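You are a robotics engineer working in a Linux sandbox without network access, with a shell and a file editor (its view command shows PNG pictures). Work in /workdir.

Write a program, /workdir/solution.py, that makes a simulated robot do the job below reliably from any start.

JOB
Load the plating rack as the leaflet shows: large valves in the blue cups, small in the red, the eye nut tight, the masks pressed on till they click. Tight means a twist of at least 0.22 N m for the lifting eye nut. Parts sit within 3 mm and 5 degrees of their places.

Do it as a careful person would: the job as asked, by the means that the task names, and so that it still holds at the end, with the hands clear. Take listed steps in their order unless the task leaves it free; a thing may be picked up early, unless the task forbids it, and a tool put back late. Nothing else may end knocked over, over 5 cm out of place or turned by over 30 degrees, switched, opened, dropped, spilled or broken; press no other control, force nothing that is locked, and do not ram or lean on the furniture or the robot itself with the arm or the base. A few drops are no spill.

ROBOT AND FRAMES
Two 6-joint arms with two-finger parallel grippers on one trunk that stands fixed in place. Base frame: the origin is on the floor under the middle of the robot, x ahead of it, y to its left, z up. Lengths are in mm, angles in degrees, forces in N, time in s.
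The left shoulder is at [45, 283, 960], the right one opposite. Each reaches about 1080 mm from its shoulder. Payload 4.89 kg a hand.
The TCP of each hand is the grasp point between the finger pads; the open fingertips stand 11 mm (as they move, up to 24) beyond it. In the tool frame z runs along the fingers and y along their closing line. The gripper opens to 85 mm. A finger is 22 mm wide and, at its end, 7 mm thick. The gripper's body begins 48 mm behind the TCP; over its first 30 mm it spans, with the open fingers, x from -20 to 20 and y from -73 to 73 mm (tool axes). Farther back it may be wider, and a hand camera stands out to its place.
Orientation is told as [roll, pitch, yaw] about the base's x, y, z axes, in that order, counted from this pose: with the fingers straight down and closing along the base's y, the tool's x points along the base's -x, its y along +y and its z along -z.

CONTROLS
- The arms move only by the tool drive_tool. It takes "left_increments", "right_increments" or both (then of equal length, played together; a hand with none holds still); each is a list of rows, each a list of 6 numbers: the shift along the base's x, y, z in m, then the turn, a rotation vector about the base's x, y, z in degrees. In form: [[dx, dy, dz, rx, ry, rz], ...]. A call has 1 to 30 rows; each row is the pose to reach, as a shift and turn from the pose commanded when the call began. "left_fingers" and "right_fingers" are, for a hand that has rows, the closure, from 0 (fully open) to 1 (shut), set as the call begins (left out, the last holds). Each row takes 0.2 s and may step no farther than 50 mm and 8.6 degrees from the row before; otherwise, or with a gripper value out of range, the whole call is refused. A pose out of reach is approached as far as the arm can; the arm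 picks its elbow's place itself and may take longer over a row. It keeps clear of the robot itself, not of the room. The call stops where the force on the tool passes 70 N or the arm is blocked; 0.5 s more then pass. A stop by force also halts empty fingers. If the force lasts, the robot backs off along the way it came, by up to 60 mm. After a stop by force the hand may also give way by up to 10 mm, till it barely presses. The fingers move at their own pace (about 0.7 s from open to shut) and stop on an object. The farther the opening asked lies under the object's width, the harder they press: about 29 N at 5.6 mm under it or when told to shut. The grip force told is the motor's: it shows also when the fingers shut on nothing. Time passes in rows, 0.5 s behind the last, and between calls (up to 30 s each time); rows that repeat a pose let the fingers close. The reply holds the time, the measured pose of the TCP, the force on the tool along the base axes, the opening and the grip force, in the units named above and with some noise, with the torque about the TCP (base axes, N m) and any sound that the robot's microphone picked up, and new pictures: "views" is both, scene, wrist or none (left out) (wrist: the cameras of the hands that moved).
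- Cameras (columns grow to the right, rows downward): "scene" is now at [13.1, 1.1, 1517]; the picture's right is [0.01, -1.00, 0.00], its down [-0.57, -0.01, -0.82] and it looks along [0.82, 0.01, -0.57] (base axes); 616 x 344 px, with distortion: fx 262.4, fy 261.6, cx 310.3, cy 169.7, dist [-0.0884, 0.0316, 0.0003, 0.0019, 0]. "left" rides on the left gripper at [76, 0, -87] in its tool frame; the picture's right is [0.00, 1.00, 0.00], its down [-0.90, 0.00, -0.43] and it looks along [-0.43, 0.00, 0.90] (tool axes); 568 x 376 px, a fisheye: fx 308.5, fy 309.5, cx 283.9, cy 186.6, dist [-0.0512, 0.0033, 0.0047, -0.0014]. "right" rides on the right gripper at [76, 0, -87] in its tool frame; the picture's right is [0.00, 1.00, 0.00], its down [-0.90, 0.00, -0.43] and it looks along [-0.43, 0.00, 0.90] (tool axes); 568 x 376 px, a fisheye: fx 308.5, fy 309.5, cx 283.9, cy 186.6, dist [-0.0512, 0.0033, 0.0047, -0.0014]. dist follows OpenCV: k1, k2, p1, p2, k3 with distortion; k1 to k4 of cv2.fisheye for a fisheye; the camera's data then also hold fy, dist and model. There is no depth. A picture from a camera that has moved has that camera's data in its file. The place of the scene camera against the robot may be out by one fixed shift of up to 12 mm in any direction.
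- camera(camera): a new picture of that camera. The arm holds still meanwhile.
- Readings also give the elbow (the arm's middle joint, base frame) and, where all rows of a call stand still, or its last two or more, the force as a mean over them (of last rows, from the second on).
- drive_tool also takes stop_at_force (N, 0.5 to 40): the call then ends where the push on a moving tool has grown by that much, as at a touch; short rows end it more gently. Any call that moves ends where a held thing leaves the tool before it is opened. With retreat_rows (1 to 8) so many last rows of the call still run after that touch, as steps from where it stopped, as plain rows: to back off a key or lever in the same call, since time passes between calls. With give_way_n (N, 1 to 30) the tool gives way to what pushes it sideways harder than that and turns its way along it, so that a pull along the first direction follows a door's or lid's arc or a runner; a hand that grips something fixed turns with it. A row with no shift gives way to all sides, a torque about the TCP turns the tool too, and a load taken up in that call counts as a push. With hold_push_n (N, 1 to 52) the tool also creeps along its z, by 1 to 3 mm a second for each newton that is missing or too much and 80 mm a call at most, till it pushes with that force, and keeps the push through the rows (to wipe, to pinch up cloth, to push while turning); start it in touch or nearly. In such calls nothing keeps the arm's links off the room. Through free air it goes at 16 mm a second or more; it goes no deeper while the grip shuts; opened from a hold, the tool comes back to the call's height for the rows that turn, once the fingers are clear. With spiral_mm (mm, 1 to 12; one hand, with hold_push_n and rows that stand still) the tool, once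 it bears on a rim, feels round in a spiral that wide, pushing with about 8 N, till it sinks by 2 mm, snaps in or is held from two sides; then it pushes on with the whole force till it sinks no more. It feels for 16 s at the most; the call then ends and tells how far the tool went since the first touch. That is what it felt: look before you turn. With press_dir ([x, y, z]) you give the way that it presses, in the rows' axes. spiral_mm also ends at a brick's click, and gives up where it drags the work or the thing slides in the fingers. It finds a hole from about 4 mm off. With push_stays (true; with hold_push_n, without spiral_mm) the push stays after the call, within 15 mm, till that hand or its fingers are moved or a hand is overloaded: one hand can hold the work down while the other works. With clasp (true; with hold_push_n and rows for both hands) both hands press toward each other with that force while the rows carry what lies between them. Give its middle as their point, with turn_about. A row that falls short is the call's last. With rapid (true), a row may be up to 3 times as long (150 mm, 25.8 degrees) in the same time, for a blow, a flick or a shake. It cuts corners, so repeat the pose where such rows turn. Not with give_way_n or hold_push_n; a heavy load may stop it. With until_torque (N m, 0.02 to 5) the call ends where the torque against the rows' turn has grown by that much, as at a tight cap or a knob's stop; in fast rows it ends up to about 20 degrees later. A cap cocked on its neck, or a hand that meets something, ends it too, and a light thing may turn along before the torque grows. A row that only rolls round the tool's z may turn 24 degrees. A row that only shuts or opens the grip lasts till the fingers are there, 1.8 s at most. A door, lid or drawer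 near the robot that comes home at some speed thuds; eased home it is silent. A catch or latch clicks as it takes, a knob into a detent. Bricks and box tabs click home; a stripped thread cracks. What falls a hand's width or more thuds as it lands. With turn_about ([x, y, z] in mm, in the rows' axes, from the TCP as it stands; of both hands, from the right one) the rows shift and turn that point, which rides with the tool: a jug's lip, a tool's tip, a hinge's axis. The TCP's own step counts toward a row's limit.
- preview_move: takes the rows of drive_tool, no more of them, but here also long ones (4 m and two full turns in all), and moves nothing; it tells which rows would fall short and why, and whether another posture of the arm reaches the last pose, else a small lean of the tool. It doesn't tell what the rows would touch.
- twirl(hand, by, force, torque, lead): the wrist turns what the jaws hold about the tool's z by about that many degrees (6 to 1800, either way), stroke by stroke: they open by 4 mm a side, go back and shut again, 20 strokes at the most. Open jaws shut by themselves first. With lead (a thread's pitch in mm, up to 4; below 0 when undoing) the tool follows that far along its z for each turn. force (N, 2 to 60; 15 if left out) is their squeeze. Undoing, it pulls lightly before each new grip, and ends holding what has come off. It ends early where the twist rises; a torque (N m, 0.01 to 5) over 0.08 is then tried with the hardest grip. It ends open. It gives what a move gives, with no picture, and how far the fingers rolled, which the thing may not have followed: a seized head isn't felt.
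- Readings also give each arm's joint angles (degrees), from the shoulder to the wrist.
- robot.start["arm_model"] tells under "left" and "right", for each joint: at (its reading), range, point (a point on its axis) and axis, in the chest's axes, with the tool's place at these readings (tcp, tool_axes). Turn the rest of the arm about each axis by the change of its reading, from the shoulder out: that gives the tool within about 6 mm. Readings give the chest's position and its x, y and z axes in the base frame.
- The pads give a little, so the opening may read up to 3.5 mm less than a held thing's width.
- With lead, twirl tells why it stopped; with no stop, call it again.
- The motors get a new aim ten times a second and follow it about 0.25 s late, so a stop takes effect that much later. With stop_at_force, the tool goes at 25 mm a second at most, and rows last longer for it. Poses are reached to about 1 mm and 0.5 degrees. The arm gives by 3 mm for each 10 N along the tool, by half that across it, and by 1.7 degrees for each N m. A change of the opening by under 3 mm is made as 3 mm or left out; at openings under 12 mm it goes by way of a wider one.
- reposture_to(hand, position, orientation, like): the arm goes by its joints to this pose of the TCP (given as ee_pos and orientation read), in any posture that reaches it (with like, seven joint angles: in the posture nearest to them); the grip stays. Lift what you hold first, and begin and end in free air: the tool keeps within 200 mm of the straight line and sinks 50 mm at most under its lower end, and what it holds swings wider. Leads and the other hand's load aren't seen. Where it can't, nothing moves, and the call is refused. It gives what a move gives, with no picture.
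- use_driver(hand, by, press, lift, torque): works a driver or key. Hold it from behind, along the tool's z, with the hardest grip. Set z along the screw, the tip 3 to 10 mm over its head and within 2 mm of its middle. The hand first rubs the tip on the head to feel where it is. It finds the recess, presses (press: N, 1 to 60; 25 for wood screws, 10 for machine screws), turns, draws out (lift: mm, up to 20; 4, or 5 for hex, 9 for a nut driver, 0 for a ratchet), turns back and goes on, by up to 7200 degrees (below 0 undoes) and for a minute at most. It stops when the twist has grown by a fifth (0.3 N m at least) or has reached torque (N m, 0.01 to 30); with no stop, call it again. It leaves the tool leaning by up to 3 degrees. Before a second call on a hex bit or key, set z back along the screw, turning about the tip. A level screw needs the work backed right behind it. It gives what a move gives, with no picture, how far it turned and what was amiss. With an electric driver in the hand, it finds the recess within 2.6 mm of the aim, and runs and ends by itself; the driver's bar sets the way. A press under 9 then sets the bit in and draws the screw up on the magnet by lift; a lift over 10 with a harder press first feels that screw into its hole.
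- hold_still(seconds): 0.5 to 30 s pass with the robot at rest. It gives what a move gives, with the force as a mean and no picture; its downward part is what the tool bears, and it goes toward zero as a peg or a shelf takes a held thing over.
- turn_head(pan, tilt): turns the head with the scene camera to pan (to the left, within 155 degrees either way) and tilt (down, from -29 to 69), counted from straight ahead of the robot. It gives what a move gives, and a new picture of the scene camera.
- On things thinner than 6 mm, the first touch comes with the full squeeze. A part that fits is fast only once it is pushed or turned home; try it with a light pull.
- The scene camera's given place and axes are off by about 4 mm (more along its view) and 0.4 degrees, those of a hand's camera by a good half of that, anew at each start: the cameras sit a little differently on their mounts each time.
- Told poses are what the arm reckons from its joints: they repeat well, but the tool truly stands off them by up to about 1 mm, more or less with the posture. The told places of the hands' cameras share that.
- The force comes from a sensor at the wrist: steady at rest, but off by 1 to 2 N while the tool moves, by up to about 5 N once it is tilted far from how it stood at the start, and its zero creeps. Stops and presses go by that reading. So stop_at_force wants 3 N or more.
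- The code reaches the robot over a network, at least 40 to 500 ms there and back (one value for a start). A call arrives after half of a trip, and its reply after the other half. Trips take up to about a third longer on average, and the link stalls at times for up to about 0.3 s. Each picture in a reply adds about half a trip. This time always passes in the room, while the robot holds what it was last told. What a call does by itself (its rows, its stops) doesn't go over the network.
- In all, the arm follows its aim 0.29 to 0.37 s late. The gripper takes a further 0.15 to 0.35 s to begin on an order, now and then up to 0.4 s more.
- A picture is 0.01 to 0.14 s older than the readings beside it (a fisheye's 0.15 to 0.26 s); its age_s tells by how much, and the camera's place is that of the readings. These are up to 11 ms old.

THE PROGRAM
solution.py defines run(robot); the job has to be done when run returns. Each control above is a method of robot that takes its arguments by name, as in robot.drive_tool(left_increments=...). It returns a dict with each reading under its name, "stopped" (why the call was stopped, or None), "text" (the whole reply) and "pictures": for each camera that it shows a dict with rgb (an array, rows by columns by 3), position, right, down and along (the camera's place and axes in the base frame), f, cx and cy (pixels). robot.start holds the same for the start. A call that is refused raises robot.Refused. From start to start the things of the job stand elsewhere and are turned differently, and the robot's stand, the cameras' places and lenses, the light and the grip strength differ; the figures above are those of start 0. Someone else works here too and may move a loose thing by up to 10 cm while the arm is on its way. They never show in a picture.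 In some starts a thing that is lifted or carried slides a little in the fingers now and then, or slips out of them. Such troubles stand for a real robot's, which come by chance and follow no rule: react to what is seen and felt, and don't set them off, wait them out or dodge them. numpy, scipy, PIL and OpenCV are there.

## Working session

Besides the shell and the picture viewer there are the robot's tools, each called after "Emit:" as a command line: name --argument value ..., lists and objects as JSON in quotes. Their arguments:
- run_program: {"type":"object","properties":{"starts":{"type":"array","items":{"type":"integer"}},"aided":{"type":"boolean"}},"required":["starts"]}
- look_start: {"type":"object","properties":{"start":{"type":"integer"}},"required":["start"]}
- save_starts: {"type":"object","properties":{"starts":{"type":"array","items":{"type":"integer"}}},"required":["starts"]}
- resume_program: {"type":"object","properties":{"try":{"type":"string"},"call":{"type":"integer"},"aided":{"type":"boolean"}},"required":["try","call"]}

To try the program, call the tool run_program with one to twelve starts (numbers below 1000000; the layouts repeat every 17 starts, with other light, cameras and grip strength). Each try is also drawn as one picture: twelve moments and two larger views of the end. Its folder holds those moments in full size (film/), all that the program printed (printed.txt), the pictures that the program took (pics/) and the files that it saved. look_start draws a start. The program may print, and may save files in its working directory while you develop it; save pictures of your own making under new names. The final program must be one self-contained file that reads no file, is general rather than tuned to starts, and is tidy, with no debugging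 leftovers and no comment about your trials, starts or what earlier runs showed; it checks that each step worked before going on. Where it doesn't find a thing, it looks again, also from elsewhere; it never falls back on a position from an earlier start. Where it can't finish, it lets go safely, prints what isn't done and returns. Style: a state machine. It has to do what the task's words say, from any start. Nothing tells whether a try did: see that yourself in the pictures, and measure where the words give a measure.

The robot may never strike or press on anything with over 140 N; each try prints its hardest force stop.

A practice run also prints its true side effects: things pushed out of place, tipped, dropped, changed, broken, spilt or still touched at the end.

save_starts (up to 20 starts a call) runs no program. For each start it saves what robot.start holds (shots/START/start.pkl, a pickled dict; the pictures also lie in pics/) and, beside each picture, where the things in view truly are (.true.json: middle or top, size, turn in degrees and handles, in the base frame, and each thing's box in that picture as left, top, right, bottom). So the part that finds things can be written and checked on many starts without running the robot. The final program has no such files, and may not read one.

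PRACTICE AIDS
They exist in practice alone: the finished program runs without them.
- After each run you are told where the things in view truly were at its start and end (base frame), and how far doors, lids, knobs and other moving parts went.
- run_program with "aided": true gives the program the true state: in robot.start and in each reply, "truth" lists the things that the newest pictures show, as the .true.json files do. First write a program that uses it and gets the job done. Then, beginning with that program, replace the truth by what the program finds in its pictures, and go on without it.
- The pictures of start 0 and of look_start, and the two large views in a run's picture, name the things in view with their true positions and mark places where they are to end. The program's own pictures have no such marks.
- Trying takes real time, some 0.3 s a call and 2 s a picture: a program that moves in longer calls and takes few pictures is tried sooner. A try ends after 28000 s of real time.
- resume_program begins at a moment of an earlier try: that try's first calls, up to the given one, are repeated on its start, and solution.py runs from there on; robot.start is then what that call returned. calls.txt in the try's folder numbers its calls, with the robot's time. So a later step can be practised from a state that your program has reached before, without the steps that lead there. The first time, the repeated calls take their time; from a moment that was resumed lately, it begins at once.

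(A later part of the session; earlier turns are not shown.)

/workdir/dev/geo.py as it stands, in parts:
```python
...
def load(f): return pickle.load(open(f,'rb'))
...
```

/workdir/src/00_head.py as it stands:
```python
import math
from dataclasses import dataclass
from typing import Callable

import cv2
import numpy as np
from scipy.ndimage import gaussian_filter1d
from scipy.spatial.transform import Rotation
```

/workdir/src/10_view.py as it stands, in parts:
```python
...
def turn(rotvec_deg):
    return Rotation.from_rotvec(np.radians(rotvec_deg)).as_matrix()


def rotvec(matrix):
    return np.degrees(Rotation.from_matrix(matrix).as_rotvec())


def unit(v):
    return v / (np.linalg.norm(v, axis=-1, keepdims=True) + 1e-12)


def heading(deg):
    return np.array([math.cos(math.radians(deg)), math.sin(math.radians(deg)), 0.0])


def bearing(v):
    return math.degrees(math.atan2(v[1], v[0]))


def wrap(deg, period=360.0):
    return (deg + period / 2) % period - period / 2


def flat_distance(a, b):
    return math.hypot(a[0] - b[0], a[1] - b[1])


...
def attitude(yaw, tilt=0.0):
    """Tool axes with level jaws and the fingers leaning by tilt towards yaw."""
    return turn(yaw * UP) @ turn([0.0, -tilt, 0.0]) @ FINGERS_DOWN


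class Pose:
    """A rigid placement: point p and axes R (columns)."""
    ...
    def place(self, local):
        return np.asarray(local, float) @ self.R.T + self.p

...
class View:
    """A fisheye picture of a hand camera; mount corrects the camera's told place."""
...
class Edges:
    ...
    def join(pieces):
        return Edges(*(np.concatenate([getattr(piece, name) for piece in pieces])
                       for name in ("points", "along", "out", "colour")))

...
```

View /workdir/start0/pics/000_scene.png

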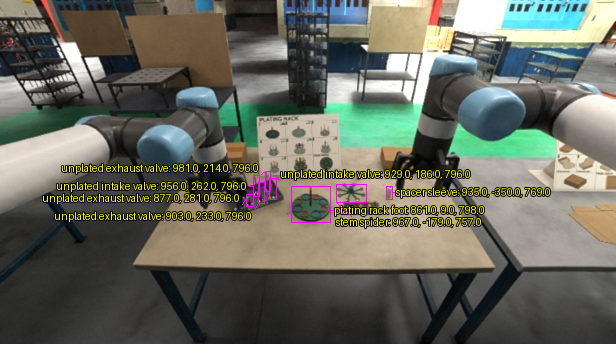

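```bash
cd /workdir && cat solution.py | sed -n 45,200p; cat dev/show.py dev/calib.py; nproc; ls runs/005_start1 runs/007_start12; cat runs/007_start12/log.txt | head -30
```

```text
def run(robot):
    t=time.time()
    try: main(robot)
    except Abort as e: print('ABORT',e)
    print('wall',time.time()-t)
def main(robot):
    b=Bot(robot,110,600)
    h='right'; o=[0,-25,25]
    f=np.array([918.,0,0])
    b.go(h,[840,-35,920],o,fingers=0.5); b.pic(h,'f0')
    for k in range(3):
        b.go(h,f+[0,0,890],o,step=25,fingers=.5); b.pic(h,f'f1{k}')
        b.go(h,f+[0,0,828],o,step=5,stop_at_force=8)
        b.go(h,fingers=1,hold=4)
        b.go(h,f+[0,0,844],step=4,allow=True)
        if not b.last['stopped']: b.go(h,[690,0,844],step=15,allow=True)
        if not b.last['stopped']: break
        b.go(h,[*b.pos(h)[:2],890],fingers=.5,step=15); b.pic(h,f'slip{k}')
        t=[t for t in b.call('camera',camera='scene')['truth'] if 'foot' in t['name']][0]; log(t)
        f=np.array([*t['centre'][:2],0])
    b.go(h,[690,0,828],step=3)
    b.go(h,fingers=0.5,hold=3)
    b.go(h,[690,0,900],fingers=0)
    for n,(p,o) in enumerate([([690,0,895],[0,0,-50]),([700,-40,950],[0,0,30]),([690,0,895],[0,0,110]),([680,0,890],[0,-30,20])]):
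        b.go(h,p,o); b.pic(h,f'rc{n}')
    b.go(h,[780,-200,890],[0,0,0])
    for n,(p,o) in enumerate([([850,-215,815],[0,0,0]),([850,-215,815],[0,0,70]),([850,-215,815],[0,-30,0])]):
        b.go(h,p,o,step=20); b.pic(h,f'mask{n}')
    b.go(h,[850,-300,860],[0,0,0],step=25)
    for n,(p,o) in enumerate([([874,-345,835],[0,0,0]),([874,-345,835],[0,0,-70]),([860,-345,835],[0,-30,0])]):
        b.go(h,p,o,step=20); b.pic(h,f'sleeve{n}')
    b.go(h,[900,-330,870],[0,-30,0],step=25)
    for n,(p,o) in enumerate([([1000,-315,830],[0,-25,0]),([1000,-315,830],[0,-35,40]),([1000,-315,830],[0,-35,-30])]):
        b.go(h,p,o,step=20); b.pic(h,f'nut{n}')
    for n,(p,o) in enumerate([([1020,-200,820],[0,-32,12]),([980,-200,820],[0,-20,20]),([1010,-200,830],[0,-38,-10])]):
        b.go(h,p,o,step=20); b.pic(h,f'spider{n}')
    b.go(h,[700,-350,950],[0,0,0])
    h='left'
    b.go(h,[690,100,950],[0,0,0])
    for n,(p,o) in enumerate([([690,0,895],[0,0,50]),([700,40,950],[0,0,-30]),([690,0,895],[0,0,-110]),([680,0,890],[0,-30,-20])]):
        b.go(h,p,o); b.pic(h,f'lc{n}')
    b.go(h,[760,200,920],[0,0,0])
    for n,(p,o) in enumerate([([817,199,885],[0,0,0]),([837,249,885],[0,0,-70]),([837,249,885],[0,0,70]),([837,249,885],[0,-25,0])]):
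        b.go(h,p,o,step=25); b.pic(h,f'valve{n}')
import sys,pickle,cv2,numpy as np
# show.py out scale cols rot files...
out,sc,cols,rot=sys.argv[1],float(sys.argv[2]),int(sys.argv[3]),int(sys.argv[4])
ims=[]
for f in sys.argv[5:]:
    im=pickle.load(open(f,'rb'))['pic']['rgb'][:,:,::-1] if f.endswith('pkl') else cv2.imread(f)
    if rot: im=im[::-1,::-1]
    im=cv2.resize(np.ascontiguousarray(im),None,fx=sc,fy=sc,interpolation=cv2.INTER_CUBIC)
    cv2.putText(im,f.split('/')[-1],(5,18),0,0.55,(0,255,255),1)
    ims.append(im)
H=max(i.shape[0] for i in ims);W=max(i.shape[1] for i in ims)
ims=[cv2.copyMakeBorder(i,0,H-i.shape[0],0,W-i.shape[1],cv2.BORDER_CONSTANT) for i in ims]
while len(ims)%cols: ims.append(np.zeros_like(ims[0]))
cv2.imwrite(out,np.vstack([np.hstack(ims[i:i+cols]) for i in range(0,len(ims),cols)]))
exec(open('/workdir/dev/lib.py').read())
def geofit(views,model,g,gs,pose,ps,mount=None,ms_=[0]*6,ks=[0]*4,reaches=(5,3,2,2,2,2),quiet=False):
    """joint fit of pose, mount, geometry g (spreads gs), intrinsics (f%,cx,cy,k1%)"""
    mount=np.zeros(6) if mount is None else np.array(mount,float); st=np.zeros(6); k=np.zeros(4); g=np.array(g,float)
    f0=[(v.focal.copy(),v.centre.copy(),v.dist.copy()) for v in views]
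    def seti(x):
        for v,(f,c,d) in zip(views,f0):
            v.set_mount(x[6:12]); v.focal=f*(1+x[12]/100); v.centre=c+x[13:15]; v.dist=d+np.array([x[15]/100,0,0,0])
    seti(np.r_[st,mount,k])
    for it,reach in enumerate(reaches):
        P=pose.moved(st)
        ms=[Match(v,model(g),P,reach) for v in views]
        D=[]
        for v in views:
            e=P.inverse().place(v.camera.p); b=model(g)(e); kp=v.shows(v.project(P.place(b.points)))
            D.append(np.array([(model(g+1e-7*np.eye(len(g))[j])(e).points-b.points)[kp]/1e-7 for j in range(len(g))]))
        def res(x):
            seti(x)
            return np.concatenate([np.sum((v.project(pose.moved(x[:6]).place(m.points+np.tensordot(x[16:],d,1)))-m.pixels)*m.normal,1) for v,m,d in zip(views,ms,D)])
        w=np.concatenate([m.weight for m in ms])
        x=solve(res,w,np.r_[st,mount,k,np.zeros(len(g))],list(ps)+list(ms_)+list(ks)+[s if it>0 else 0 for s in gs],reach/2)
        r=res(x); st,mount,k=x[:6],x[6:12],x[12:16]; g=g+x[16:]
    P=pose.moved(st)
    if not quiet: print(P.p,round(P.yaw,2),'mount',mount,'k',k,'g',g,'mad %.3f'%np.median(abs(r[w>.5])))
    return P,mount,g
def foot(g):
    Rc,z0,h,bo,bi,ro,ri,Rf,ptop,pr,psh,pr2=g
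    def o(eye):
        P=[]
        for k in range(8):
            c=Rc*heading(45*k)+z0*UP; col=BLUE if k%2==0 else RED
            a,b=(bo,bi) if k%2==0 else (ro,ri)
            P+=[cylinder(eye,c,a,h,col),cylinder(eye,c,b,h,col,True)]
        P.append(cylinder(eye,[0,0,0],Rf,z0,None,count=96))
        P+=[flanks(eye,[0,0,z0+5],pr,psh-z0-8,None,16),flanks(eye,[0,0,psh+2],pr2,ptop-psh-4,RED,4),rim(eye,[0,0,ptop],pr2,RED,False,count=16)]
        return Edges.join(P)
    return o
GF=np.array([60,12,6,22,18.7,18,14.7,85,117,5,103,4.])
2
runs/005_start1:
L1.pkl
L2.pkl
L3.pkl
L4.pkl
R1.pkl
R2.pkl
R3.pkl
R4.pkl
calls.txt
film
film.png
pics
printed.txt
solution.py

runs/007_start12:
calls.txt
f0.pkl
f10.pkl
film
film.png
lc0.pkl
lc1.pkl
lc2.pkl
lc3.pkl
log.txt
mask0.pkl
mask1.pkl
mask2.pkl
nut0.pkl
nut1.pkl
nut2.pkl
pics
printed.txt
rc0.pkl
rc1.pkl
rc2.pkl
rc3.pkl
sleeve0.pkl
sleeve1.pkl
sleeve2.pkl
solution.py
spider0.pkl
spider1.pkl
spider2.pkl
valve0.pkl
valve1.pkl
valve2.pkl
valve3.pkl
r t 2.9 [839.6, -34.5, 919.5] [-0.1, -24.9, 25.2] F [0.8, -0.3, -0.7] T [0.08, 0.09, 0.05] gap 42.8 0.0 el 67.7 j6 -8.0 
r t 5.0 [917.5, -0.2, 889.4] [-0.1, -25.0, 25.2] F [0.3, -0.3, -0.7] T [0.06, 0.02, 0.05] gap 42.8 0.0 el 43.5 j6 -7.3 
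r t 8.8 [918.1, -0.3, 827.7] [0.0, -25.0, 25.2] F [0.3, -0.2, -0.1] T [0.03, 0.05, 0.04] gap 42.8 0.1 el 45.7 j6 -7.3 
r t 11.1 [918.2, -0.3, 827.9] [0.0, -25.0, 25.2] F [0.5, -0.1, 0.1] T [0.09, 0.14, 0.09] gap 10.0 43.9 el 45.6 j6 -7.3 
r t 13.8 [918.2, 0.3, 843.6] [0.0, -24.9, 25.1] F [0.9, -0.3, -17.6] T [0.06, 0.08, 0.05] gap 10.0 44.1 el 45.2 j6 -7.2 
r t 17.9 [689.9, 0.5, 844.9] [0.0, -24.9, 25.2] F [0.9, -0.3, -17.2] T [0.07, 0.11, 0.07] gap 10.0 43.8 el 94.5 j6 -1.7 
r t 20.1 [690.0, -0.2, 828.2] [0.0, -24.9, 25.1] F [0.6, -0.2, -16.9] T [0.04, 0.09, 0.06] gap 10.0 44.2 el 94.8 j6 -1.7 
r t 23.2 [690.0, -0.1, 828.3] [0.0, -24.9, 25.1] F [0.6, -0.2, -0.2] T [0.05, 0.09, 0.03] gap 42.3 0.1 el 94.8 j6 -1.7 
r t 25.2 [689.8, -0.0, 900.0] [0.0, -25.0, 25.1] F [0.4, -0.2, -0.8] T [0.05, 0.04, 0.01] gap 84.8 0.1 el 92.8 j6 -1.7 
r t 28.2 [690.0, -0.0, 894.9] [0.1, -0.2, -50.1] F [-0.1, -0.3, 0.1] T [0.04, -0.03, 0.0] gap 84.8 0.1 el 70.3 j6 73.7 
r t 31.3 [700.0, -40.2, 950.1] [0.0, -0.1, 29.9] F [-0.4, 0.0, -0.2] T [0.01, -0.04, 0.0] gap 84.8 0.0 el 69.1 j6 -9.6 
r t 34.5 [690.0, 0.1, 895.2] [0.2, 0.1, 110.1] F [-0.1, -0.3, 0.8] T [0.05, 0.0, 0.0] gap 84.8 0.0 el 69.8 j6 -86.5 
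r t 38.0 [680.4, -0.2, 890.0] [0.1, -29.9, 20.0] F [0.5, -0.6, -0.3] T [0.08, 0.07, 0.07] gap 84.8 0.1 el 97.6 j6 3.9 
r t 40.2 [779.4, -200.4, 890.2] [-0.1, -0.2, -0.1] F [-0.1, -0.1, 0.1] T [0.02, -0.01, 0.03] gap 84.8 0.1 el 71.7 j6 6.8 
r t 42.4 [849.5, -214.9, 815.2] [-0.2, -0.2, 0.0] F [-0.4, -0.2, 0.3] T [0.04, -0.07, 0.02] gap 84.8 0.1 el 59.2 j6 5.2 
r t 45.3 [849.5, -214.8, 815.3] [-0.1, -0.3, 70.0] F [-0.3, -0.2, 0.5] T [0.04, -0.07, 0.01] gap 84.8 0.0 el 59.2 j6 -65.0 
r t 48.5 [849.8, -214.7, 814.6] [0.0, -30.2, 0.1] F [0.8, 0.0, -0.4] T [0.0, 0.08, 0.02] gap 84.8 0.2 el 85.7 j6 5.1 
r t 50.5 [849.6, -299.8, 860.5] [0.0, -0.1, 0.2] F [-0.1, 0.1, 0.0] T [-0.01, 0.0, 0.01] gap 84.8 0.1 el 61.7 j6 -1.2 
r t 52.0 [873.8, -345.4, 834.7] [0.0, -0.1, 0.2] F [-0.3, -0.1, 0.5] T [0.01, -0.03, 0.03] gap 84.8 0.1 el 57.8 j6 -4.4 
r t 55.0 [874.0, -345.2, 835.0] [-0.1, -0.1, -70.1] F [-0.3, 0.1, 0.3] T [-0.02, -0.04, 0.02] gap 84.8 0.1 el 57.6 j6 66.0 
r t 58.1 [859.8, -344.6, 835.3] [-0.2, -30.2, 0.1] F [1.3, -0.1, -0.3] T [0.02, 0.15, 0.04] gap 84.8 0.0 el 88.9 j6 -4.4 
r t 59.9 [899.9, -329.8, 870.2] [-0.1, -30.1, 0.0] F [0.4, -0.6, -0.9] T [0.07, 0.0, 0.06] gap 84.8 0.1 el 79.4 j6 -3.0 
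r t 62.0 [999.3, -314.7, 829.8] [-0.2, -24.9, 0.0] F [0.0, -0.1, -0.3] T [0.03, 0.01, 0.03] gap 84.8 0.2 el 48.8 j6 -1.8 
r t 64.4 [1000.1, -315.2, 829.9] [0.1, -35.1, 39.9] F [1.1, 0.0, -0.6] T [0.05, 0.11, 0.07] gap 84.8 0.0 el 52.6 j6 -42.4 
r t 67.4 [1000.0, -315.2, 829.8] [-0.2, -34.9, -30.0] F [0.4, -0.1, 0.1] T [0.02, 0.06, 0.0] gap 84.8 0.1 el 49.6 j6 27.9 
r t 69.8 [1020.1, -200.0, 819.4] [-0.1, -32.0, 12.1] F [0.5, -0.2, -0.3] T [0.02, 0.06, 0.04] gap 84.8 0.0 el 42.7 j6 -6.8 
r t 71.3 [979.9, -199.8, 820.7] [0.1, -20.1, 20.1] F [0.7, -0.2, -0.9] T [0.06, 0.07, 0.04] gap 84.8 0.0 el 42.9 j6 -15.2 
r t 73.5 [1010.6, -200.4, 830.4] [0.2, -38.0, -10.1] F [0.3, -0.2, -0.3] T [0.02, 0.03, 0.04] gap 84.8 0.0 el 47.1 j6 14.3 
r t 76.5 [699.9, -350.0, 950.1] [0.1, -0.2, -0.1] F [0.3, 0.3, 0.3] T [-0.06, 0.06, 0.01] gap 84.8 0.1 el 90.2 j6 -5.8 
l t 78.8 [689.5, 100.0, 949.8] [0.0, 0.0, 0.1] F [-0.4, -0.1, -0.5] T [0.05, -0.08, 0.0] gap 85.2 0.1 el 77.6 j6 16.1 
```

```bash
cd /workdir && python dev/show.py pics/a.png 1.5 2 1 runs/005_start1/R1.pkl runs/005_start1/R2.pkl runs/005_start1/L1.pkl runs/005_start1/L2.pkl && python dev/show.py pics/b.png 1.5 2 1 runs/007_start12/valve0.pkl runs/007_start12/valve3.pkl runs/007_start12/mask0.pkl runs/007_start12/nut0.pkl
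```

```text
(no output)
```

View /workdir/pics/a.png

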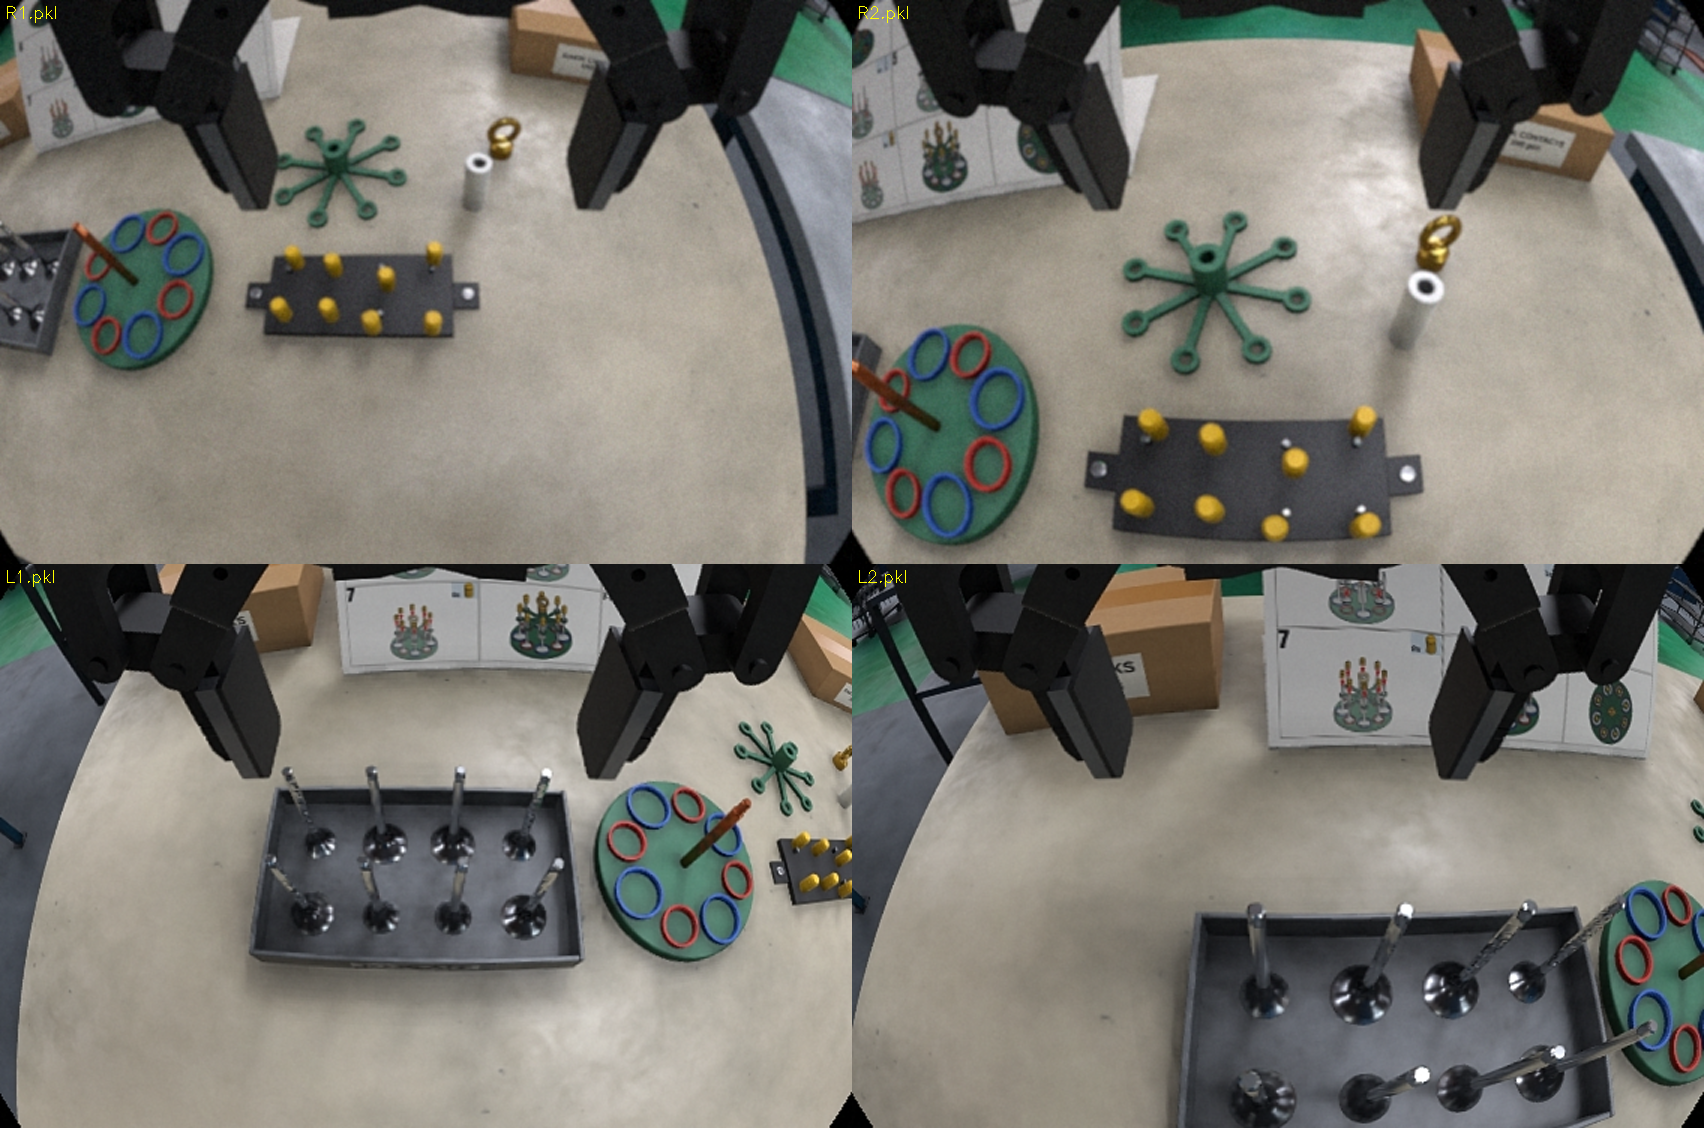

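View /workdir/pics/b.png

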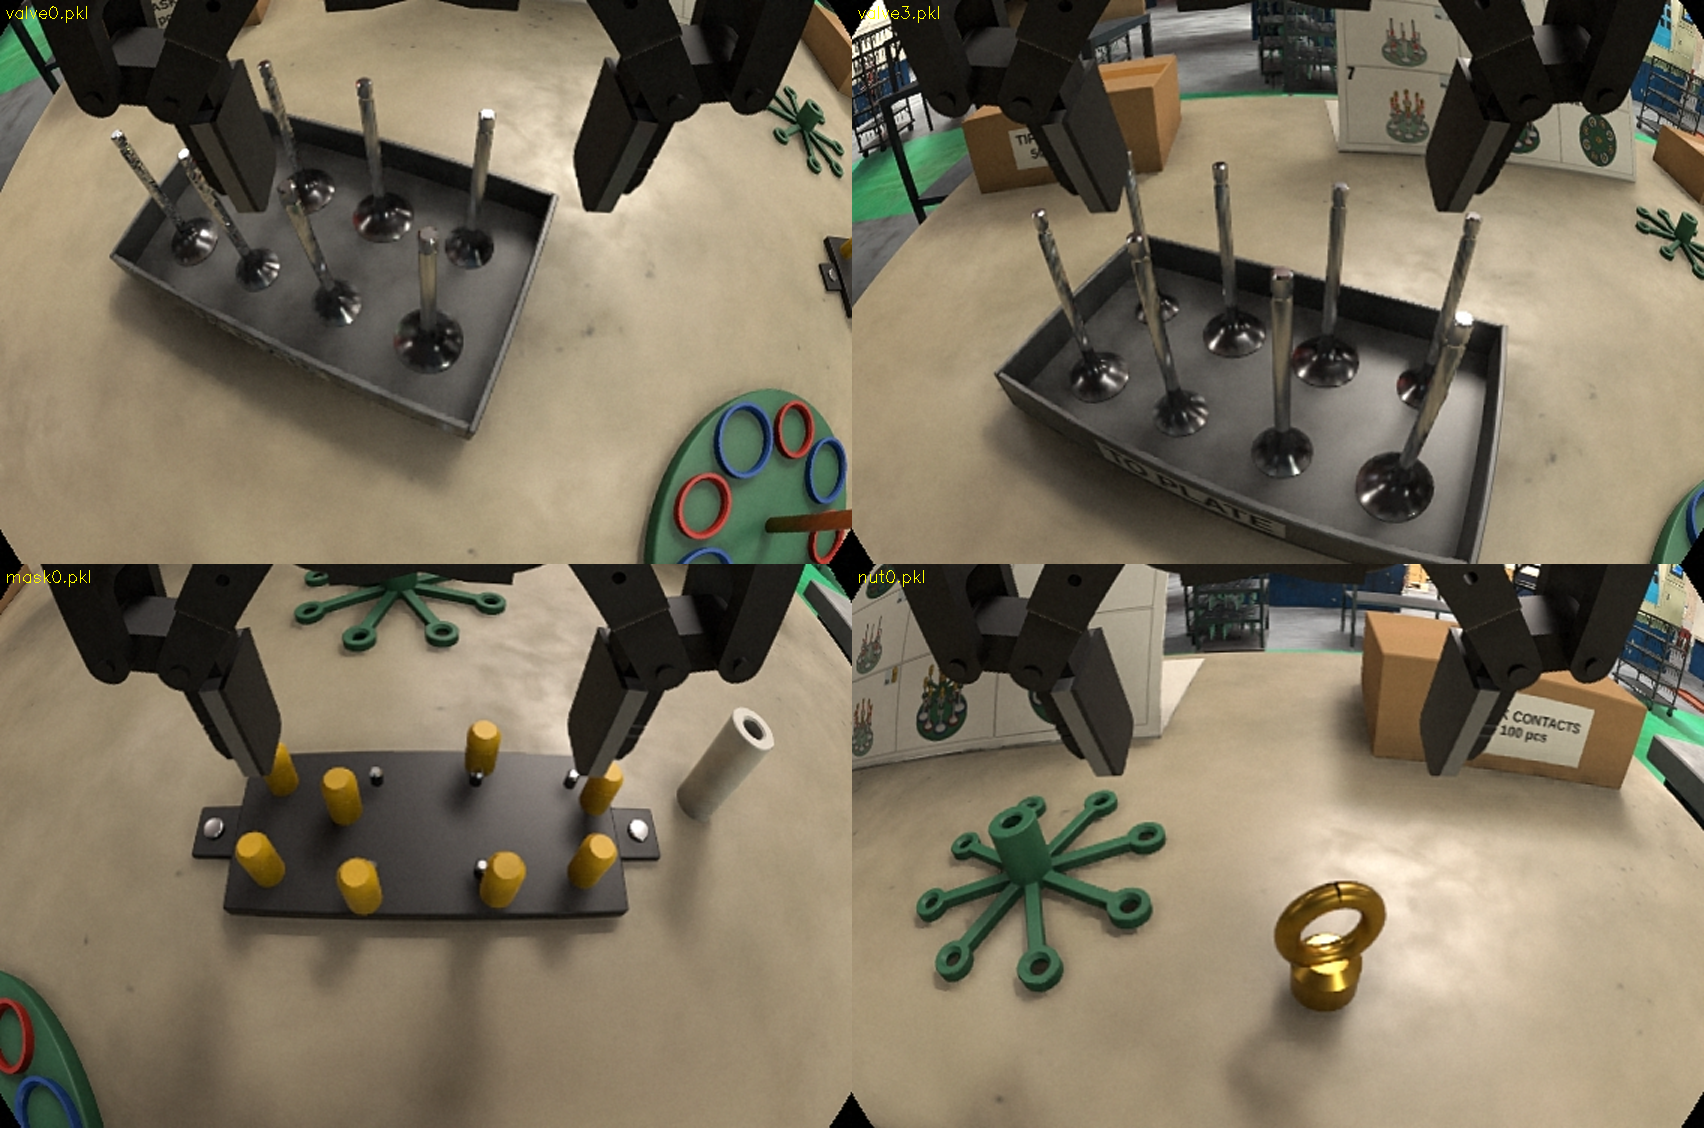

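```bash
cd /workdir && python -c "
import pickle,json
d=pickle.load(open('shots/3/start.pkl','rb'))
print([k for k in d]); print(json.dumps(d['arm_model']['right'])); print(d['chest position'],d['chest axes'],d['right_joint angles'],d['right_ee_pos'],d['right_orientation'])
for s in range(17):
    d=pickle.load(open(f'shots/{s}/start.pkl','rb')); print(s,d['chest position'],d['left_ee_pos'],d['right_ee_pos'],d['left_orientation'],d['right_orientation'])
d=pickle.load(open('runs/007_start12/mask0.pkl','rb')); print(d['read']['text']); print({k:v for k,v in d['pic'].items() if k!='rgb'}); print(d['truth'][:3])
"
```

```text
['stopped', 'text', 'clock', 'left_ee_pos', 'left_orientation', 'left_force', 'left_ft_torque', 'left_finger_gap', 'left_grip_force', 'left_joint angles', 'left_elbow', 'right_ee_pos', 'right_orientation', 'right_force', 'right_ft_torque', 'right_finger_gap', 'right_grip_force', 'right_joint angles', 'right_elbow', 'chest position', 'chest axes', 'head pan, tilt', 'pictures', 'arm_model']
{"at": [9.84, 0.06, 0.0, 92.4, 92.51, 89.94, 9.87], "range": [[-170.0, 170.0], [-95.0, 112.0], [0.0, 0.0], [2.0, 164.0], [-66.0, 273.0], [-170.0, 170.0], [-175.0, 175.0]], "point": [[60.0, -420.0, 0.0], [36.4, -284.0, 0.0], [36.4, -284.0, 0.0], [59.2, -413.0, 425.0], [445.1, -346.1, 408.2], [423.4, -221.0, 408.2], [522.0, -203.8, 308.3]], "axis": [[0.0, 0.0, 1.0], [-0.1708, 0.9853, 0.0], [0.0, 0.0, 0.0], [-0.1708, 0.9853, 0.0], [0.1708, -0.9853, 0.0], [-0.9853, -0.1708, -0.0009], [0.0007, 0.0013, -1.0]], "slides": [false, false, false, false, false, false, false], "tcp": [522.1, -203.6, 166.2], "tool_axes": [[-1.0, 0.0005, -0.0007], [0.0005, 1.0, 0.0013], [0.0007, 0.0013, -1.0]]}
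[-0.0, 0.0, 959.9] [[1.0, 0.0, 0.0], [0.0, 1.0, 0.0], [0.0, 0.0, 1.0]] [9.8, 0.1, 0.0, 92.4, 92.5, 89.9, 9.9] [522.2, -203.5, 1126.3] [0.1, 0.0, 0.0]
0 [-0.1, -0.1, 959.9] [508.3, 236.3, 1074.7] [499.8, -253.8, 1141.6] [0.0, 0.1, -0.1] [0.0, 0.0, 0.0]
1 [0.1, -0.0, 960.1] [579.8, 291.4, 1130.1] [606.1, -303.1, 1081.8] [-0.1, -0.1, 0.1] [0.0, 0.0, 0.0]
2 [0.1, 0.1, 960.1] [623.0, 278.1, 1075.6] [623.0, -257.0, 1038.4] [0.0, 0.0, 0.1] [0.0, 0.0, 0.0]
3 [-0.0, 0.0, 959.9] [623.1, 265.3, 1078.9] [522.2, -203.5, 1126.3] [0.0, -0.2, 0.0] [0.1, 0.0, 0.0]
4 [0.0, -0.1, 960.3] [618.2, 232.8, 1130.5] [620.0, -252.3, 1035.7] [0.0, 0.0, 0.0] [0.0, 0.0, 0.1]
5 [-0.1, 0.1, 959.9] [519.9, 210.1, 1049.0] [609.7, -282.1, 1099.4] [0.0, 0.0, 0.0] [-0.1, -0.1, 0.1]
6 [-0.0, -0.1, 960.0] [495.0, 263.8, 1069.9] [642.4, -200.9, 1051.7] [0.0, 0.0, 0.0] [0.0, 0.1, 0.0]
7 [0.0, 0.0, 960.0] [493.8, 264.8, 1077.0] [534.1, -169.3, 1056.8] [0.0, -0.1, 0.0] [0.0, 0.0, 0.0]
8 [0.0, -0.0, 959.9] [615.1, 306.5, 1059.4] [498.6, -256.9, 1084.6] [0.1, -0.1, 0.0] [0.0, 0.0, -0.1]
9 [0.0, -0.0, 960.1] [689.2, 388.2, 1049.7] [580.6, -200.4, 1085.6] [0.0, 0.0, -0.1] [0.0, -0.1, 0.0]
10 [0.1, 0.0, 959.9] [568.2, 287.1, 1066.5] [535.7, -163.6, 1094.1] [0.0, 0.1, 0.0] [0.0, 0.0, 0.0]
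11 [0.1, -0.0, 960.0] [515.4, 219.6, 1123.1] [559.3, -289.6, 1082.0] [0.0, 0.1, 0.0] [0.0, 0.1, 0.1]
12 [-0.1, 0.2, 960.0] [643.5, 345.7, 1105.6] [513.4, -224.9, 1133.2] [-0.1, 0.0, 0.1] [0.1, 0.0, -0.1]
13 [-0.0, 0.2, 960.0] [575.9, 224.2, 1089.7] [646.8, -249.6, 1081.0] [0.0, 0.0, 0.0] [0.0, 0.0, -0.1]
14 [0.1, -0.1, 960.0] [575.3, 312.5, 1049.9] [565.6, -271.1, 1098.1] [0.0, -0.1, 0.1] [0.0, 0.0, 0.0]
15 [-0.1, -0.0, 959.8] [561.0, 316.0, 1075.6] [515.5, -219.7, 1108.7] [0.0, 0.0, 0.0] [0.1, 0.0, 0.0]
16 [-0.1, 0.0, 959.9] [572.5, 316.6, 1050.1] [525.8, -275.2, 1109.4] [0.0, 0.1, 0.1] [0.0, 0.0, 0.0]
clock: 42.4
left_ee_pos: [643.4, 345.8, 1105.6]
left_orientation: [-0.1, 0.0, 0.1]
left_force: [-0.6, -0.4, -0.9]
left_ft_torque: [0.07, -0.09, -0.01]
left_finger_gap: 85.2
left_grip_force: 0.0
left_joint angles: [-5.9, 11.1, 0.0, 83.2, 94.3, 89.9, -5.9]
left_elbow: [142.0, 422.0, 1376.9]
right_ee_pos: [849.5, -214.9, 815.2]
right_orientation: [-0.2, -0.2, 0.0]
right_force: [-0.4, -0.2, 0.3]
right_ft_torque: [0.04, -0.07, 0.02]
right_finger_gap: 84.8
right_grip_force: 0.1
right_joint angles: [5.2, 53.9, 0.0, 59.2, 113.2, 90.2, 5.2]
right_elbow: [401.1, -382.0, 1209.9]
right joints allow a turn about the tool's z of: [170.0, -180.0]
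chest position: [-0.1, 0.2, 960.0]
chest axes: [[1.0, 0.0, 0.0], [0.0, 1.0, 0.0], [0.0, 0.0, 1.0]]
head pan, tilt: [0.7, 38.3]
{'position': array([ 774.2, -215.4,  901.3]), 'right': array([ 0.0017,  1.    , -0.0029]), 'down': array([ 9.018e-01, -2.000e-04,  4.322e-01]), 'along': array([ 0.4322, -0.0034, -0.9018]), 'f': 308.5, 'cx': 283.9, 'cy': 186.6, 'fy': 309.5, 'dist': array([-0.0512,  0.0033,  0.0047, -0.0014]), 'model': 'fisheye', 'age_s': 0.249}
[{'name': 'plating rack foot', 'centre': [690.0, 1.0, 798.0], 'size': [170.0, 170.0, 117.0], 'yaw': -92.0, 'tilt': 0, 'foot_top_z': [740.0, 857.0]}, {'name': 'unplated intake valve', 'centre': [879.0, 348.0, 796.0], 'size': [36.0, 36.0, 104.0], 'yaw': -113.0, 'tilt': 0, 'foot_top_z': [744.0, 848.0]}, {'name': 'unplated exhaust valve', 'centre': [837.0, 249.0, 796.0], 'size': [28.0, 28.0, 104.0], 'yaw': -113.0, 'tilt': 0, 'foot_top_z': [744.0, 848.0]}]
```

```bash
cd /workdir && cat > src/40_arm.py <<'EOF'

# ---------------------------------------------------------------- the arms

FULL_GAP = 85.0
FINGERTIP = 23.4            # how far the shut fingers stand beyond the TCP
ROW_TIME, MOST_ROWS = 0.2, 30
FAST, BRISK, SLOW, CREEP = 220.0, 110.0, 25.0, 10.0
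MOST_YAW = 135.0


class Trouble(Exception):
    """A step went otherwise than planned."""


class Slipped(Trouble):
    """The held part has left the fingers."""


def tool_yaw(R):
    return wrap(bearing(R[:, 1]) - 90)


def between(start, end, share):
    """A tool pose on the way between two; its yaw never passes behind, where the wrist's range ends."""
    yaws = tool_yaw(start.R), tool_yaw(end.R)
    first, last = turn(-yaws[0] * UP) @ start.R, turn(-yaws[1] * UP) @ end.R
    leaning = turn(share * rotvec(last @ first.T)) @ first
    return Pose(start.p + share * (end.p - start.p), turn((yaws[0] + share * (yaws[1] - yaws[0])) * UP) @ leaning)


def hand_spheres(tool, gap):
    """Balls that cover the gripper and its camera: their middles and radii."""
    balls = [(0, 0, -80, 38), (0, 0, -135, 45), (76, 0, -97, 28)]
    for side in (1, -1):
        balls += [(x, side * (gap / 2 + 4), z, 5.5) for x in (-6, 6) for z in (17, 7)]
        balls += [(0, side * (gap / 2 + 9), -6, 14), (0, side * (gap / 2 + 18), -28, 21), (0, side * 48, -62, 26)]
    balls = np.array(balls, float)
    return tool.place(balls[:, :3]), balls[:, 3]


def clearance(tool, gap, obstacles):
    """The least distance from the hand to upright cylinders given as (x, y, top, radius)."""
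    middles, radii = hand_spheres(tool, gap)
    things = np.array(obstacles, float).reshape(-1, 1, 4)
    aside = np.linalg.norm(middles[:, :2] - things[..., :2], axis=-1) - things[..., 3]
    above = middles[:, 2] - things[..., 2]
    return (np.hypot(np.maximum(aside, 0), np.maximum(above, 0)) - radii).min(initial=1e3)


class Arm:
    def __init__(self, robot, side):
        self.robot, self.side = robot, side
        self.outward = 1 if side == "left" else -1
        self.reading = robot.start
        self.aim = self.pose
        self.mount = np.zeros(6)
        model = robot.start["arm_model"][side]
        point, across = np.array(model["point"], float), np.array(model["axis"][1])
        across = across * np.sign(across[1])
        links = [np.linalg.norm(np.cross(point[b] - point[a], across)) for a, b in ((1, 3), (3, 4), (4, 6))]
        self.shoulder = point[0] + robot.start["chest position"]
        self.offset = (point[6] - point[0]) @ across
        self.span, self.wrist_link = links[0] + links[1], links[2]
        self.hand_length = np.linalg.norm(model["tcp"] - point[6])

    def read(self, name):
        return self.reading[f"{self.side}_{name}"]

    @property
    def pose(self):
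        return Pose(self.read("ee_pos"), Rotation.from_euler("xyz", self.read("orientation"), degrees=True).as_matrix())

    @property
    def gap(self):
        return self.read("finger_gap")

    def reaches(self, tool):
        """Whether the arm gets there with its elbow still bent."""
        wrist = tool.p - self.hand_length * tool.R[:, 2] - self.shoulder
        across = heading(bearing(wrist) + 90 - math.degrees(math.asin(self.offset / math.hypot(*wrist[:2]))))
        forearm_end = wrist - self.wrist_link * unit(np.cross(tool.R[:, 2], across))
        return np.linalg.norm(np.cross(forearm_end, across)) < 0.985 * self.span

    def look(self):
        return View(self.robot.camera(camera=self.side)["pictures"][self.side], self.mount, self.pose)

    def drive(self, poses, gap=None, **options):
        """One call of drive_tool through these poses; tells why it stopped, if it did."""
        rows = [[*((pose.p - self.aim.p) / 1000).tolist(), *rotvec(pose.R @ self.aim.R.T).tolist()] for pose in poses]
        options[f"{self.side}_increments"] = rows
        if gap is not None:
            options[f"{self.side}_fingers"] = float(np.clip(1 - gap / FULL_GAP, 0, 1))
        self.reading = self.robot.drive_tool(**options)
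        stopped = self.reading["stopped"]
        strayed = np.linalg.norm(self.pose.p - poses[-1].p) > 4
        self.aim = self.pose if stopped or strayed or "hold_push_n" in options else poses[-1]
        if stopped and "left the tool" in stopped:
            raise Slipped(stopped)
        if stopped and not ("as was asked" in stopped and {"stop_at_force", "until_torque"} & set(options)):
            raise Trouble(stopped)
        if strayed and not stopped and "hold_push_n" not in options:
            raise Trouble("the arm fell short of its aim")
        return stopped

    def move(self, *goals, speed=FAST, gap=None, **options):
        """Straight from goal to goal, resting a row at each; tells why it stopped early, if it did."""
        poses, start = [], self.aim
        for goal in goals:
            turning = sum(np.linalg.norm(rotvec(between(start, goal, k / 4 + 0.25).R @ between(start, goal, k / 4).R.T))
                          for k in range(4))
            count = max(1, math.ceil(np.linalg.norm(goal.p - start.p) / (speed * ROW_TIME)), math.ceil(turning / 8.2))
            poses += [between(start, goal, (k + 1) / count) for k in range(count)] + [goal]
            start = goal
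        calls = math.ceil(len(poses) / MOST_ROWS)
        for call in range(calls):
            stopped = self.drive(poses[len(poses) * call // calls:len(poses) * (call + 1) // calls], gap, **options)
            if stopped:
                return stopped
        return None

    def feel_down(self, goal, force=4.0, speed=CREEP, **options):
        """Lowers the tool till it touches; tells how far above the goal it then stands."""
        self.move(goal, speed=speed, stop_at_force=force, **options)
        return self.pose.p[2] - goal.p[2]

    def set_gap(self, gap):
        self.drive([self.aim], gap)
EOF
cat > dev/harness.py <<'EOF'

# ======================= dev harness
import time as _time, pickle as _pickle, base64 as _b64, traceback as _tb
np.set_printoptions(precision=2, suppress=True, linewidth=200)
class Budget(BaseException): pass
_T = {'n': 0, 'keep': [], 'truth': None}
def dbg(*a):
    print(f"   [{_T['n']}]", *[(f"<{x.p} y{x.yaw:.1f} l{x.lean:.1f}>" if isinstance(x, Pose) else round(float(x), 2) if isinstance(x, (float, np.floating)) else x) for x in a], file=open('log.txt', 'a'))
def keep(label, views, **poses):
    _T['keep'].append((label, [(v.call, v.side, v.mount) for v in views], {k: (p.p, p.R) for k, p in poses.items()}))
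    _pickle.dump(_T['keep'], open('keep.pkl', 'wb'))
def tru(name, p):
    t = [t for t in _T['truth'] or [] if name in t['name']]
    if not t: return None
    t = min(t, key=lambda t: flat_distance(t['centre'], p))
    return f"TRUE {t['centre']} z{t['foot_top_z']} y{t['yaw']} t{t['tilt']}"
class Tap:
    def __init__(s, robot):
        s.r = robot; s.start = robot.start; s.Refused = robot.Refused; s.end = _time.time() + WALL
    def __getattr__(s, name):
        def call(**kw):
            _T['n'] += 1
            if _T['n'] > CALLS or _time.time() > s.end: raise Budget()
            r = getattr(s.r, name)(**kw)
            if r.get('truth'): _T['truth'] = r['truth']
            h = 'left' if 'left_increments' in kw or kw.get('hand') == 'left' else 'right'
            if name != 'camera':
                o = {k: v for k, v in kw.items() if 'incr' not in k}
                n = len(kw.get(h + '_increments', []))
                known = ('clock', 'left', 'right', 'chest', 'head', 'stopped', 'truth')
                extra = [x for x in r['text'].split('\n') if not x.startswith(known)]
                print(_T['n'], h[0], f"t{r['clock']} n{n}", ' '.join(f"{k.replace(h+'_','')[:7]}={round(v,2) if isinstance(v,float) else v}" for k, v in o.items()), r[h + '_ee_pos'], r[h + '_orientation'], 'F', r[h + '_force'], 'Tz', r[h + '_ft_torque'][2], 'g', r[h + '_finger_gap'], r[h + '_grip_force'], (r['stopped'] or '')[:70], *[e[:200] for e in extra], file=open('log.txt', 'a'))
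            return r
        return call
_look = Arm.look
def _look2(self):
    v = _look(self); v.call = _T['n']; v.side = self.side; v.mount = self.mount.copy(); return v
Arm.look = _look2
def _pack(x):
    if isinstance(x, Pose): return ('P', x.p, x.R)
    if isinstance(x, Kind): return ('K', x.name)
    if isinstance(x, State): return ('S', x.name)
    if isinstance(x, dict): return ('D', [(_pack(k), _pack(v)) for k, v in x.items()])
    if isinstance(x, (list, tuple, set)): return ('L', type(x).__name__, [_pack(v) for v in x])
    return ('V', x)
def _unpack(x):
    if x[0] == 'P': return Pose(x[1], x[2])
    if x[0] == 'K': return [k for k in globals().values() if isinstance(k, Kind) and k.name == x[1]][0]
    if x[0] == 'S': return State[x[1]]
    if x[0] == 'D': return {_unpack(k): _unpack(v) for k, v in x[1]}
    if x[0] == 'L': return {'list': list, 'tuple': tuple, 'set': set}[x[1]](_unpack(v) for v in x[2])
    return x[1]
def snapshot(job):
    d = {k: _pack(v) for k, v in vars(job).items() if k not in ('robot', 'arms')}
    a = [(_pack(arm.aim), arm.mount) for arm in job.arms]
    _pickle.dump((_T['n'], d, a), open(f"state_{_T['n']:04d}.pkl", 'wb'))
    dbg('STATE', job.state.name, f"wall {_time.time()-_T['t0']:.0f}")
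    if job.state.name == STOP_AT: raise Budget()
def run(robot):
    _T['t0'] = _time.time()
    try:
        if RESUME:
            n, d, a = _pickle.loads(_b64.b64decode(RESUME)); _T['n'] = n
            robot.start.setdefault('arm_model', ARM_MODEL)
        job = Job(Tap(robot))
        if RESUME:
            for k, v in d.items(): setattr(job, k, _unpack(v))
            for arm, (aim, mount) in zip(job.arms, a): arm.aim = _unpack(aim); arm.mount = mount
        job.run()
    except Budget: print('BUDGET/STOP')
    except Exception: print(_tb.format_exc()[-900:])
    print('calls', _T['n'], 'wall', round(_time.time() - _T['t0']))
EOF
cat > dev/build.py <<'EOF'
"""build.py final | build.py dev [stop=STATE] [resume=state.pkl] [calls=N] [wall=S] [extra=file]"""
import sys, glob, base64, pickle
opt = dict(a.split('=') for a in sys.argv[2:])
src = ''
for f in sorted(glob.glob('/workdir/src/*.py')):
    t = open(f).read().strip('\n')
    src += t + ('\n\n' if f.endswith('00_head.py') else '\n\n\n')
src = src.rstrip('\n') + '\n'
if sys.argv[1] == 'final':
    src = ''.join(l for l in src.splitlines(True) if not l.rstrip().endswith('#dbg'))
else:
    res = base64.b64encode(open(opt['resume'], 'rb').read()).decode() if 'resume' in opt else ''
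    model = pickle.load(open('/workdir/shots/3/start.pkl', 'rb'))['arm_model']
    src += f"\nCALLS={opt.get('calls', 1500)}; WALL={opt.get('wall', 3000)}; STOP_AT={opt.get('stop', '')!r}; RESUME={res!r}\nARM_MODEL={model!r}\n"
    src += open('/workdir/dev/harness.py').read()
    if 'extra' in opt: src += open(opt['extra']).read()
compile(src, 'solution.py', 'exec')
open('/workdir/solution.py', 'w').write(src)
print(len(src.splitlines()), 'lines')
EOF
cat > dev/t2.py <<'EOF'
exec(open('/workdir/dev/lib.py').read()); exec(open('/workdir/src/40_arm.py').read())
class R: start=pickle.load(open('/workdir/shots/3/start.pkl','rb'))
for side in ('left','right'):
    a=Arm(R,side); print(a.shoulder,a.offset,a.span,a.wrist_link,a.hand_length)
    for tilt in (0,10,25,45):
        print(tilt,[max(x for x in range(600,1200) if a.reaches(Pose([x,a.outward*300,z],attitude(0,tilt)))) for z in (780,850,970)])
EOF
python dev/t2.py
```

```text
[ 60.  420.  959.9] -133.98796000000002 816.9575621543394 141.44865398576584 142.10091484575315
0 [1007, 1007, 993]
10 [1027, 1030, 1020]
25 [1047, 1053, 1050]
45 [1046, 1059, 1067]
[  60.  -420.   959.9] 134.11226 817.0117628906829 141.40291744562907 142.10017593233306
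0 [1007, 1007, 993]
10 [1028, 1030, 1020]
25 [1047, 1053, 1050]
45 [1047, 1059, 1067]
```

```bash
cd /workdir && python - <<'EOF'
p='src/40_arm.py'; s=open(p).read()
old=s[s.index('        point, across = np.array(model["point"]'):s.index('    def read(self')]
new='''        point, axis = np.array(model["point"], float), np.array(model["axis"], float)
        point[6] += axis[6] * ((point[5] - point[6]) @ axis[6])
        across = axis[1] * np.sign(axis[1, 1])
        links = [np.linalg.norm(np.cross(point[b] - point[a], across)) for a, b in ((1, 3), (3, 4), (4, 6))]
        self.shoulder = point[0] + robot.start["chest position"]
        self.offset = (point[6] - point[0]) @ across
        self.span, self.wrist_link = links[0] + links[1], links[2]
        self.hand_length = np.linalg.norm(model["tcp"] - point[6])

'''
open(p,'w').write(s.replace(old,new))
EOF
python dev/t2.py
cat > dev/t3.py <<'EOF'
exec(open('/workdir/dev/lib.py').read()); exec(open('/workdir/src/40_arm.py').read())
class R: start=pickle.load(open('/workdir/shots/3/start.pkl','rb'))
a=Arm(R,'right')
# compare closed form stretch with the measured elbow
for f in ['nut0','nut1','nut2','spider0','spider2','mask0','rc3']:
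    d=pickle.load(open(f'/workdir/runs/007_start12/{f}.pkl','rb'))['read']; a.reading=d; tool=a.pose
    wrist = tool.p - a.hand_length * tool.R[:, 2] - a.shoulder
    across = heading(bearing(wrist) + 90 - math.degrees(math.asin(a.offset / math.hypot(*wrist[:2]))))
    fe = wrist - a.wrist_link * unit(np.cross(tool.R[:, 2], across))
    e=np.radians(d['right_joint angles'][3])
    print(f,np.linalg.norm(np.cross(fe, across)), np.sqrt(425**2+392**2+2*425*392*np.cos(e)))
EOF
python dev/t3.py
```

```text
[ 60.  420.  959.9] -134.0319142205889 816.9575621543394 100.06125725427128 242.08166409228454
0 [964, 955, 926]
10 [1006, 999, 973]
25 [1059, 1056, 1037]
45 [1104, 1108, 1101]
[  60.  -420.   959.9] 133.99613701066457 817.0117628906829 99.9832846173252 242.09166458359746
0 [964, 955, 926]
10 [1006, 999, 973]
25 [1059, 1056, 1037]
45 [1104, 1108, 1101]
nut0 1169.701100398662 744.153430491014
nut1 1176.7449038479242 732.5753406959582
nut2 1168.9616767967252 741.7833585584373
spider0 1225.6302166132991 761.0272945853957
spider2 1214.1081648537925 749.0695518689245
mask0 984.270043922974 710.5643409114156
rc3 970.6476486485454 538.7217934763052
```

```bash
cd /workdir && cat >> dev/t3.py <<'EOF'
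print(tool.p,tool.R,wrist,across,fe,a.shoulder,a.hand_length,a.wrist_link)
EOF
python dev/t3.py | tail -4; cat dev/t3.py | head -12; grep -n "def pose" -A3 src/40_arm.py
```

```text
rc3 970.6476486485454 538.7217934763052
[680.4  -0.2 890. ] [[ 0.81 -0.34 -0.47]
 [ 0.3   0.94 -0.17]
 [ 0.5   0.    0.87]] [ 733.66  461.47 -279.77] [-0.4   0.92  0.  ] [ 813.31  495.74 -229.98] [  60.  -420.   959.9] 242.09166458359746 99.9832846173252
exec(open('/workdir/dev/lib.py').read()); exec(open('/workdir/src/40_arm.py').read())
class R: start=pickle.load(open('/workdir/shots/3/start.pkl','rb'))
a=Arm(R,'right')
# compare closed form stretch with the measured elbow
for f in ['nut0','nut1','nut2','spider0','spider2','mask0','rc3']:
    d=pickle.load(open(f'/workdir/runs/007_start12/{f}.pkl','rb'))['read']; a.reading=d; tool=a.pose
    wrist = tool.p - a.hand_length * tool.R[:, 2] - a.shoulder
    across = heading(bearing(wrist) + 90 - math.degrees(math.asin(a.offset / math.hypot(*wrist[:2]))))
    fe = wrist - a.wrist_link * unit(np.cross(tool.R[:, 2], across))
    e=np.radians(d['right_joint angles'][3])
    print(f,np.linalg.norm(np.cross(fe, across)), np.sqrt(425**2+392**2+2*425*392*np.cos(e)))
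print(tool.p,tool.R,wrist,across,fe,a.shoulder,a.hand_length,a.wrist_link)
71:    def pose(self):
72-        return Pose(self.read("ee_pos"), Rotation.from_euler("xyz", self.read("orientation"), degrees=True).as_matrix())
73-
74-    @property
```

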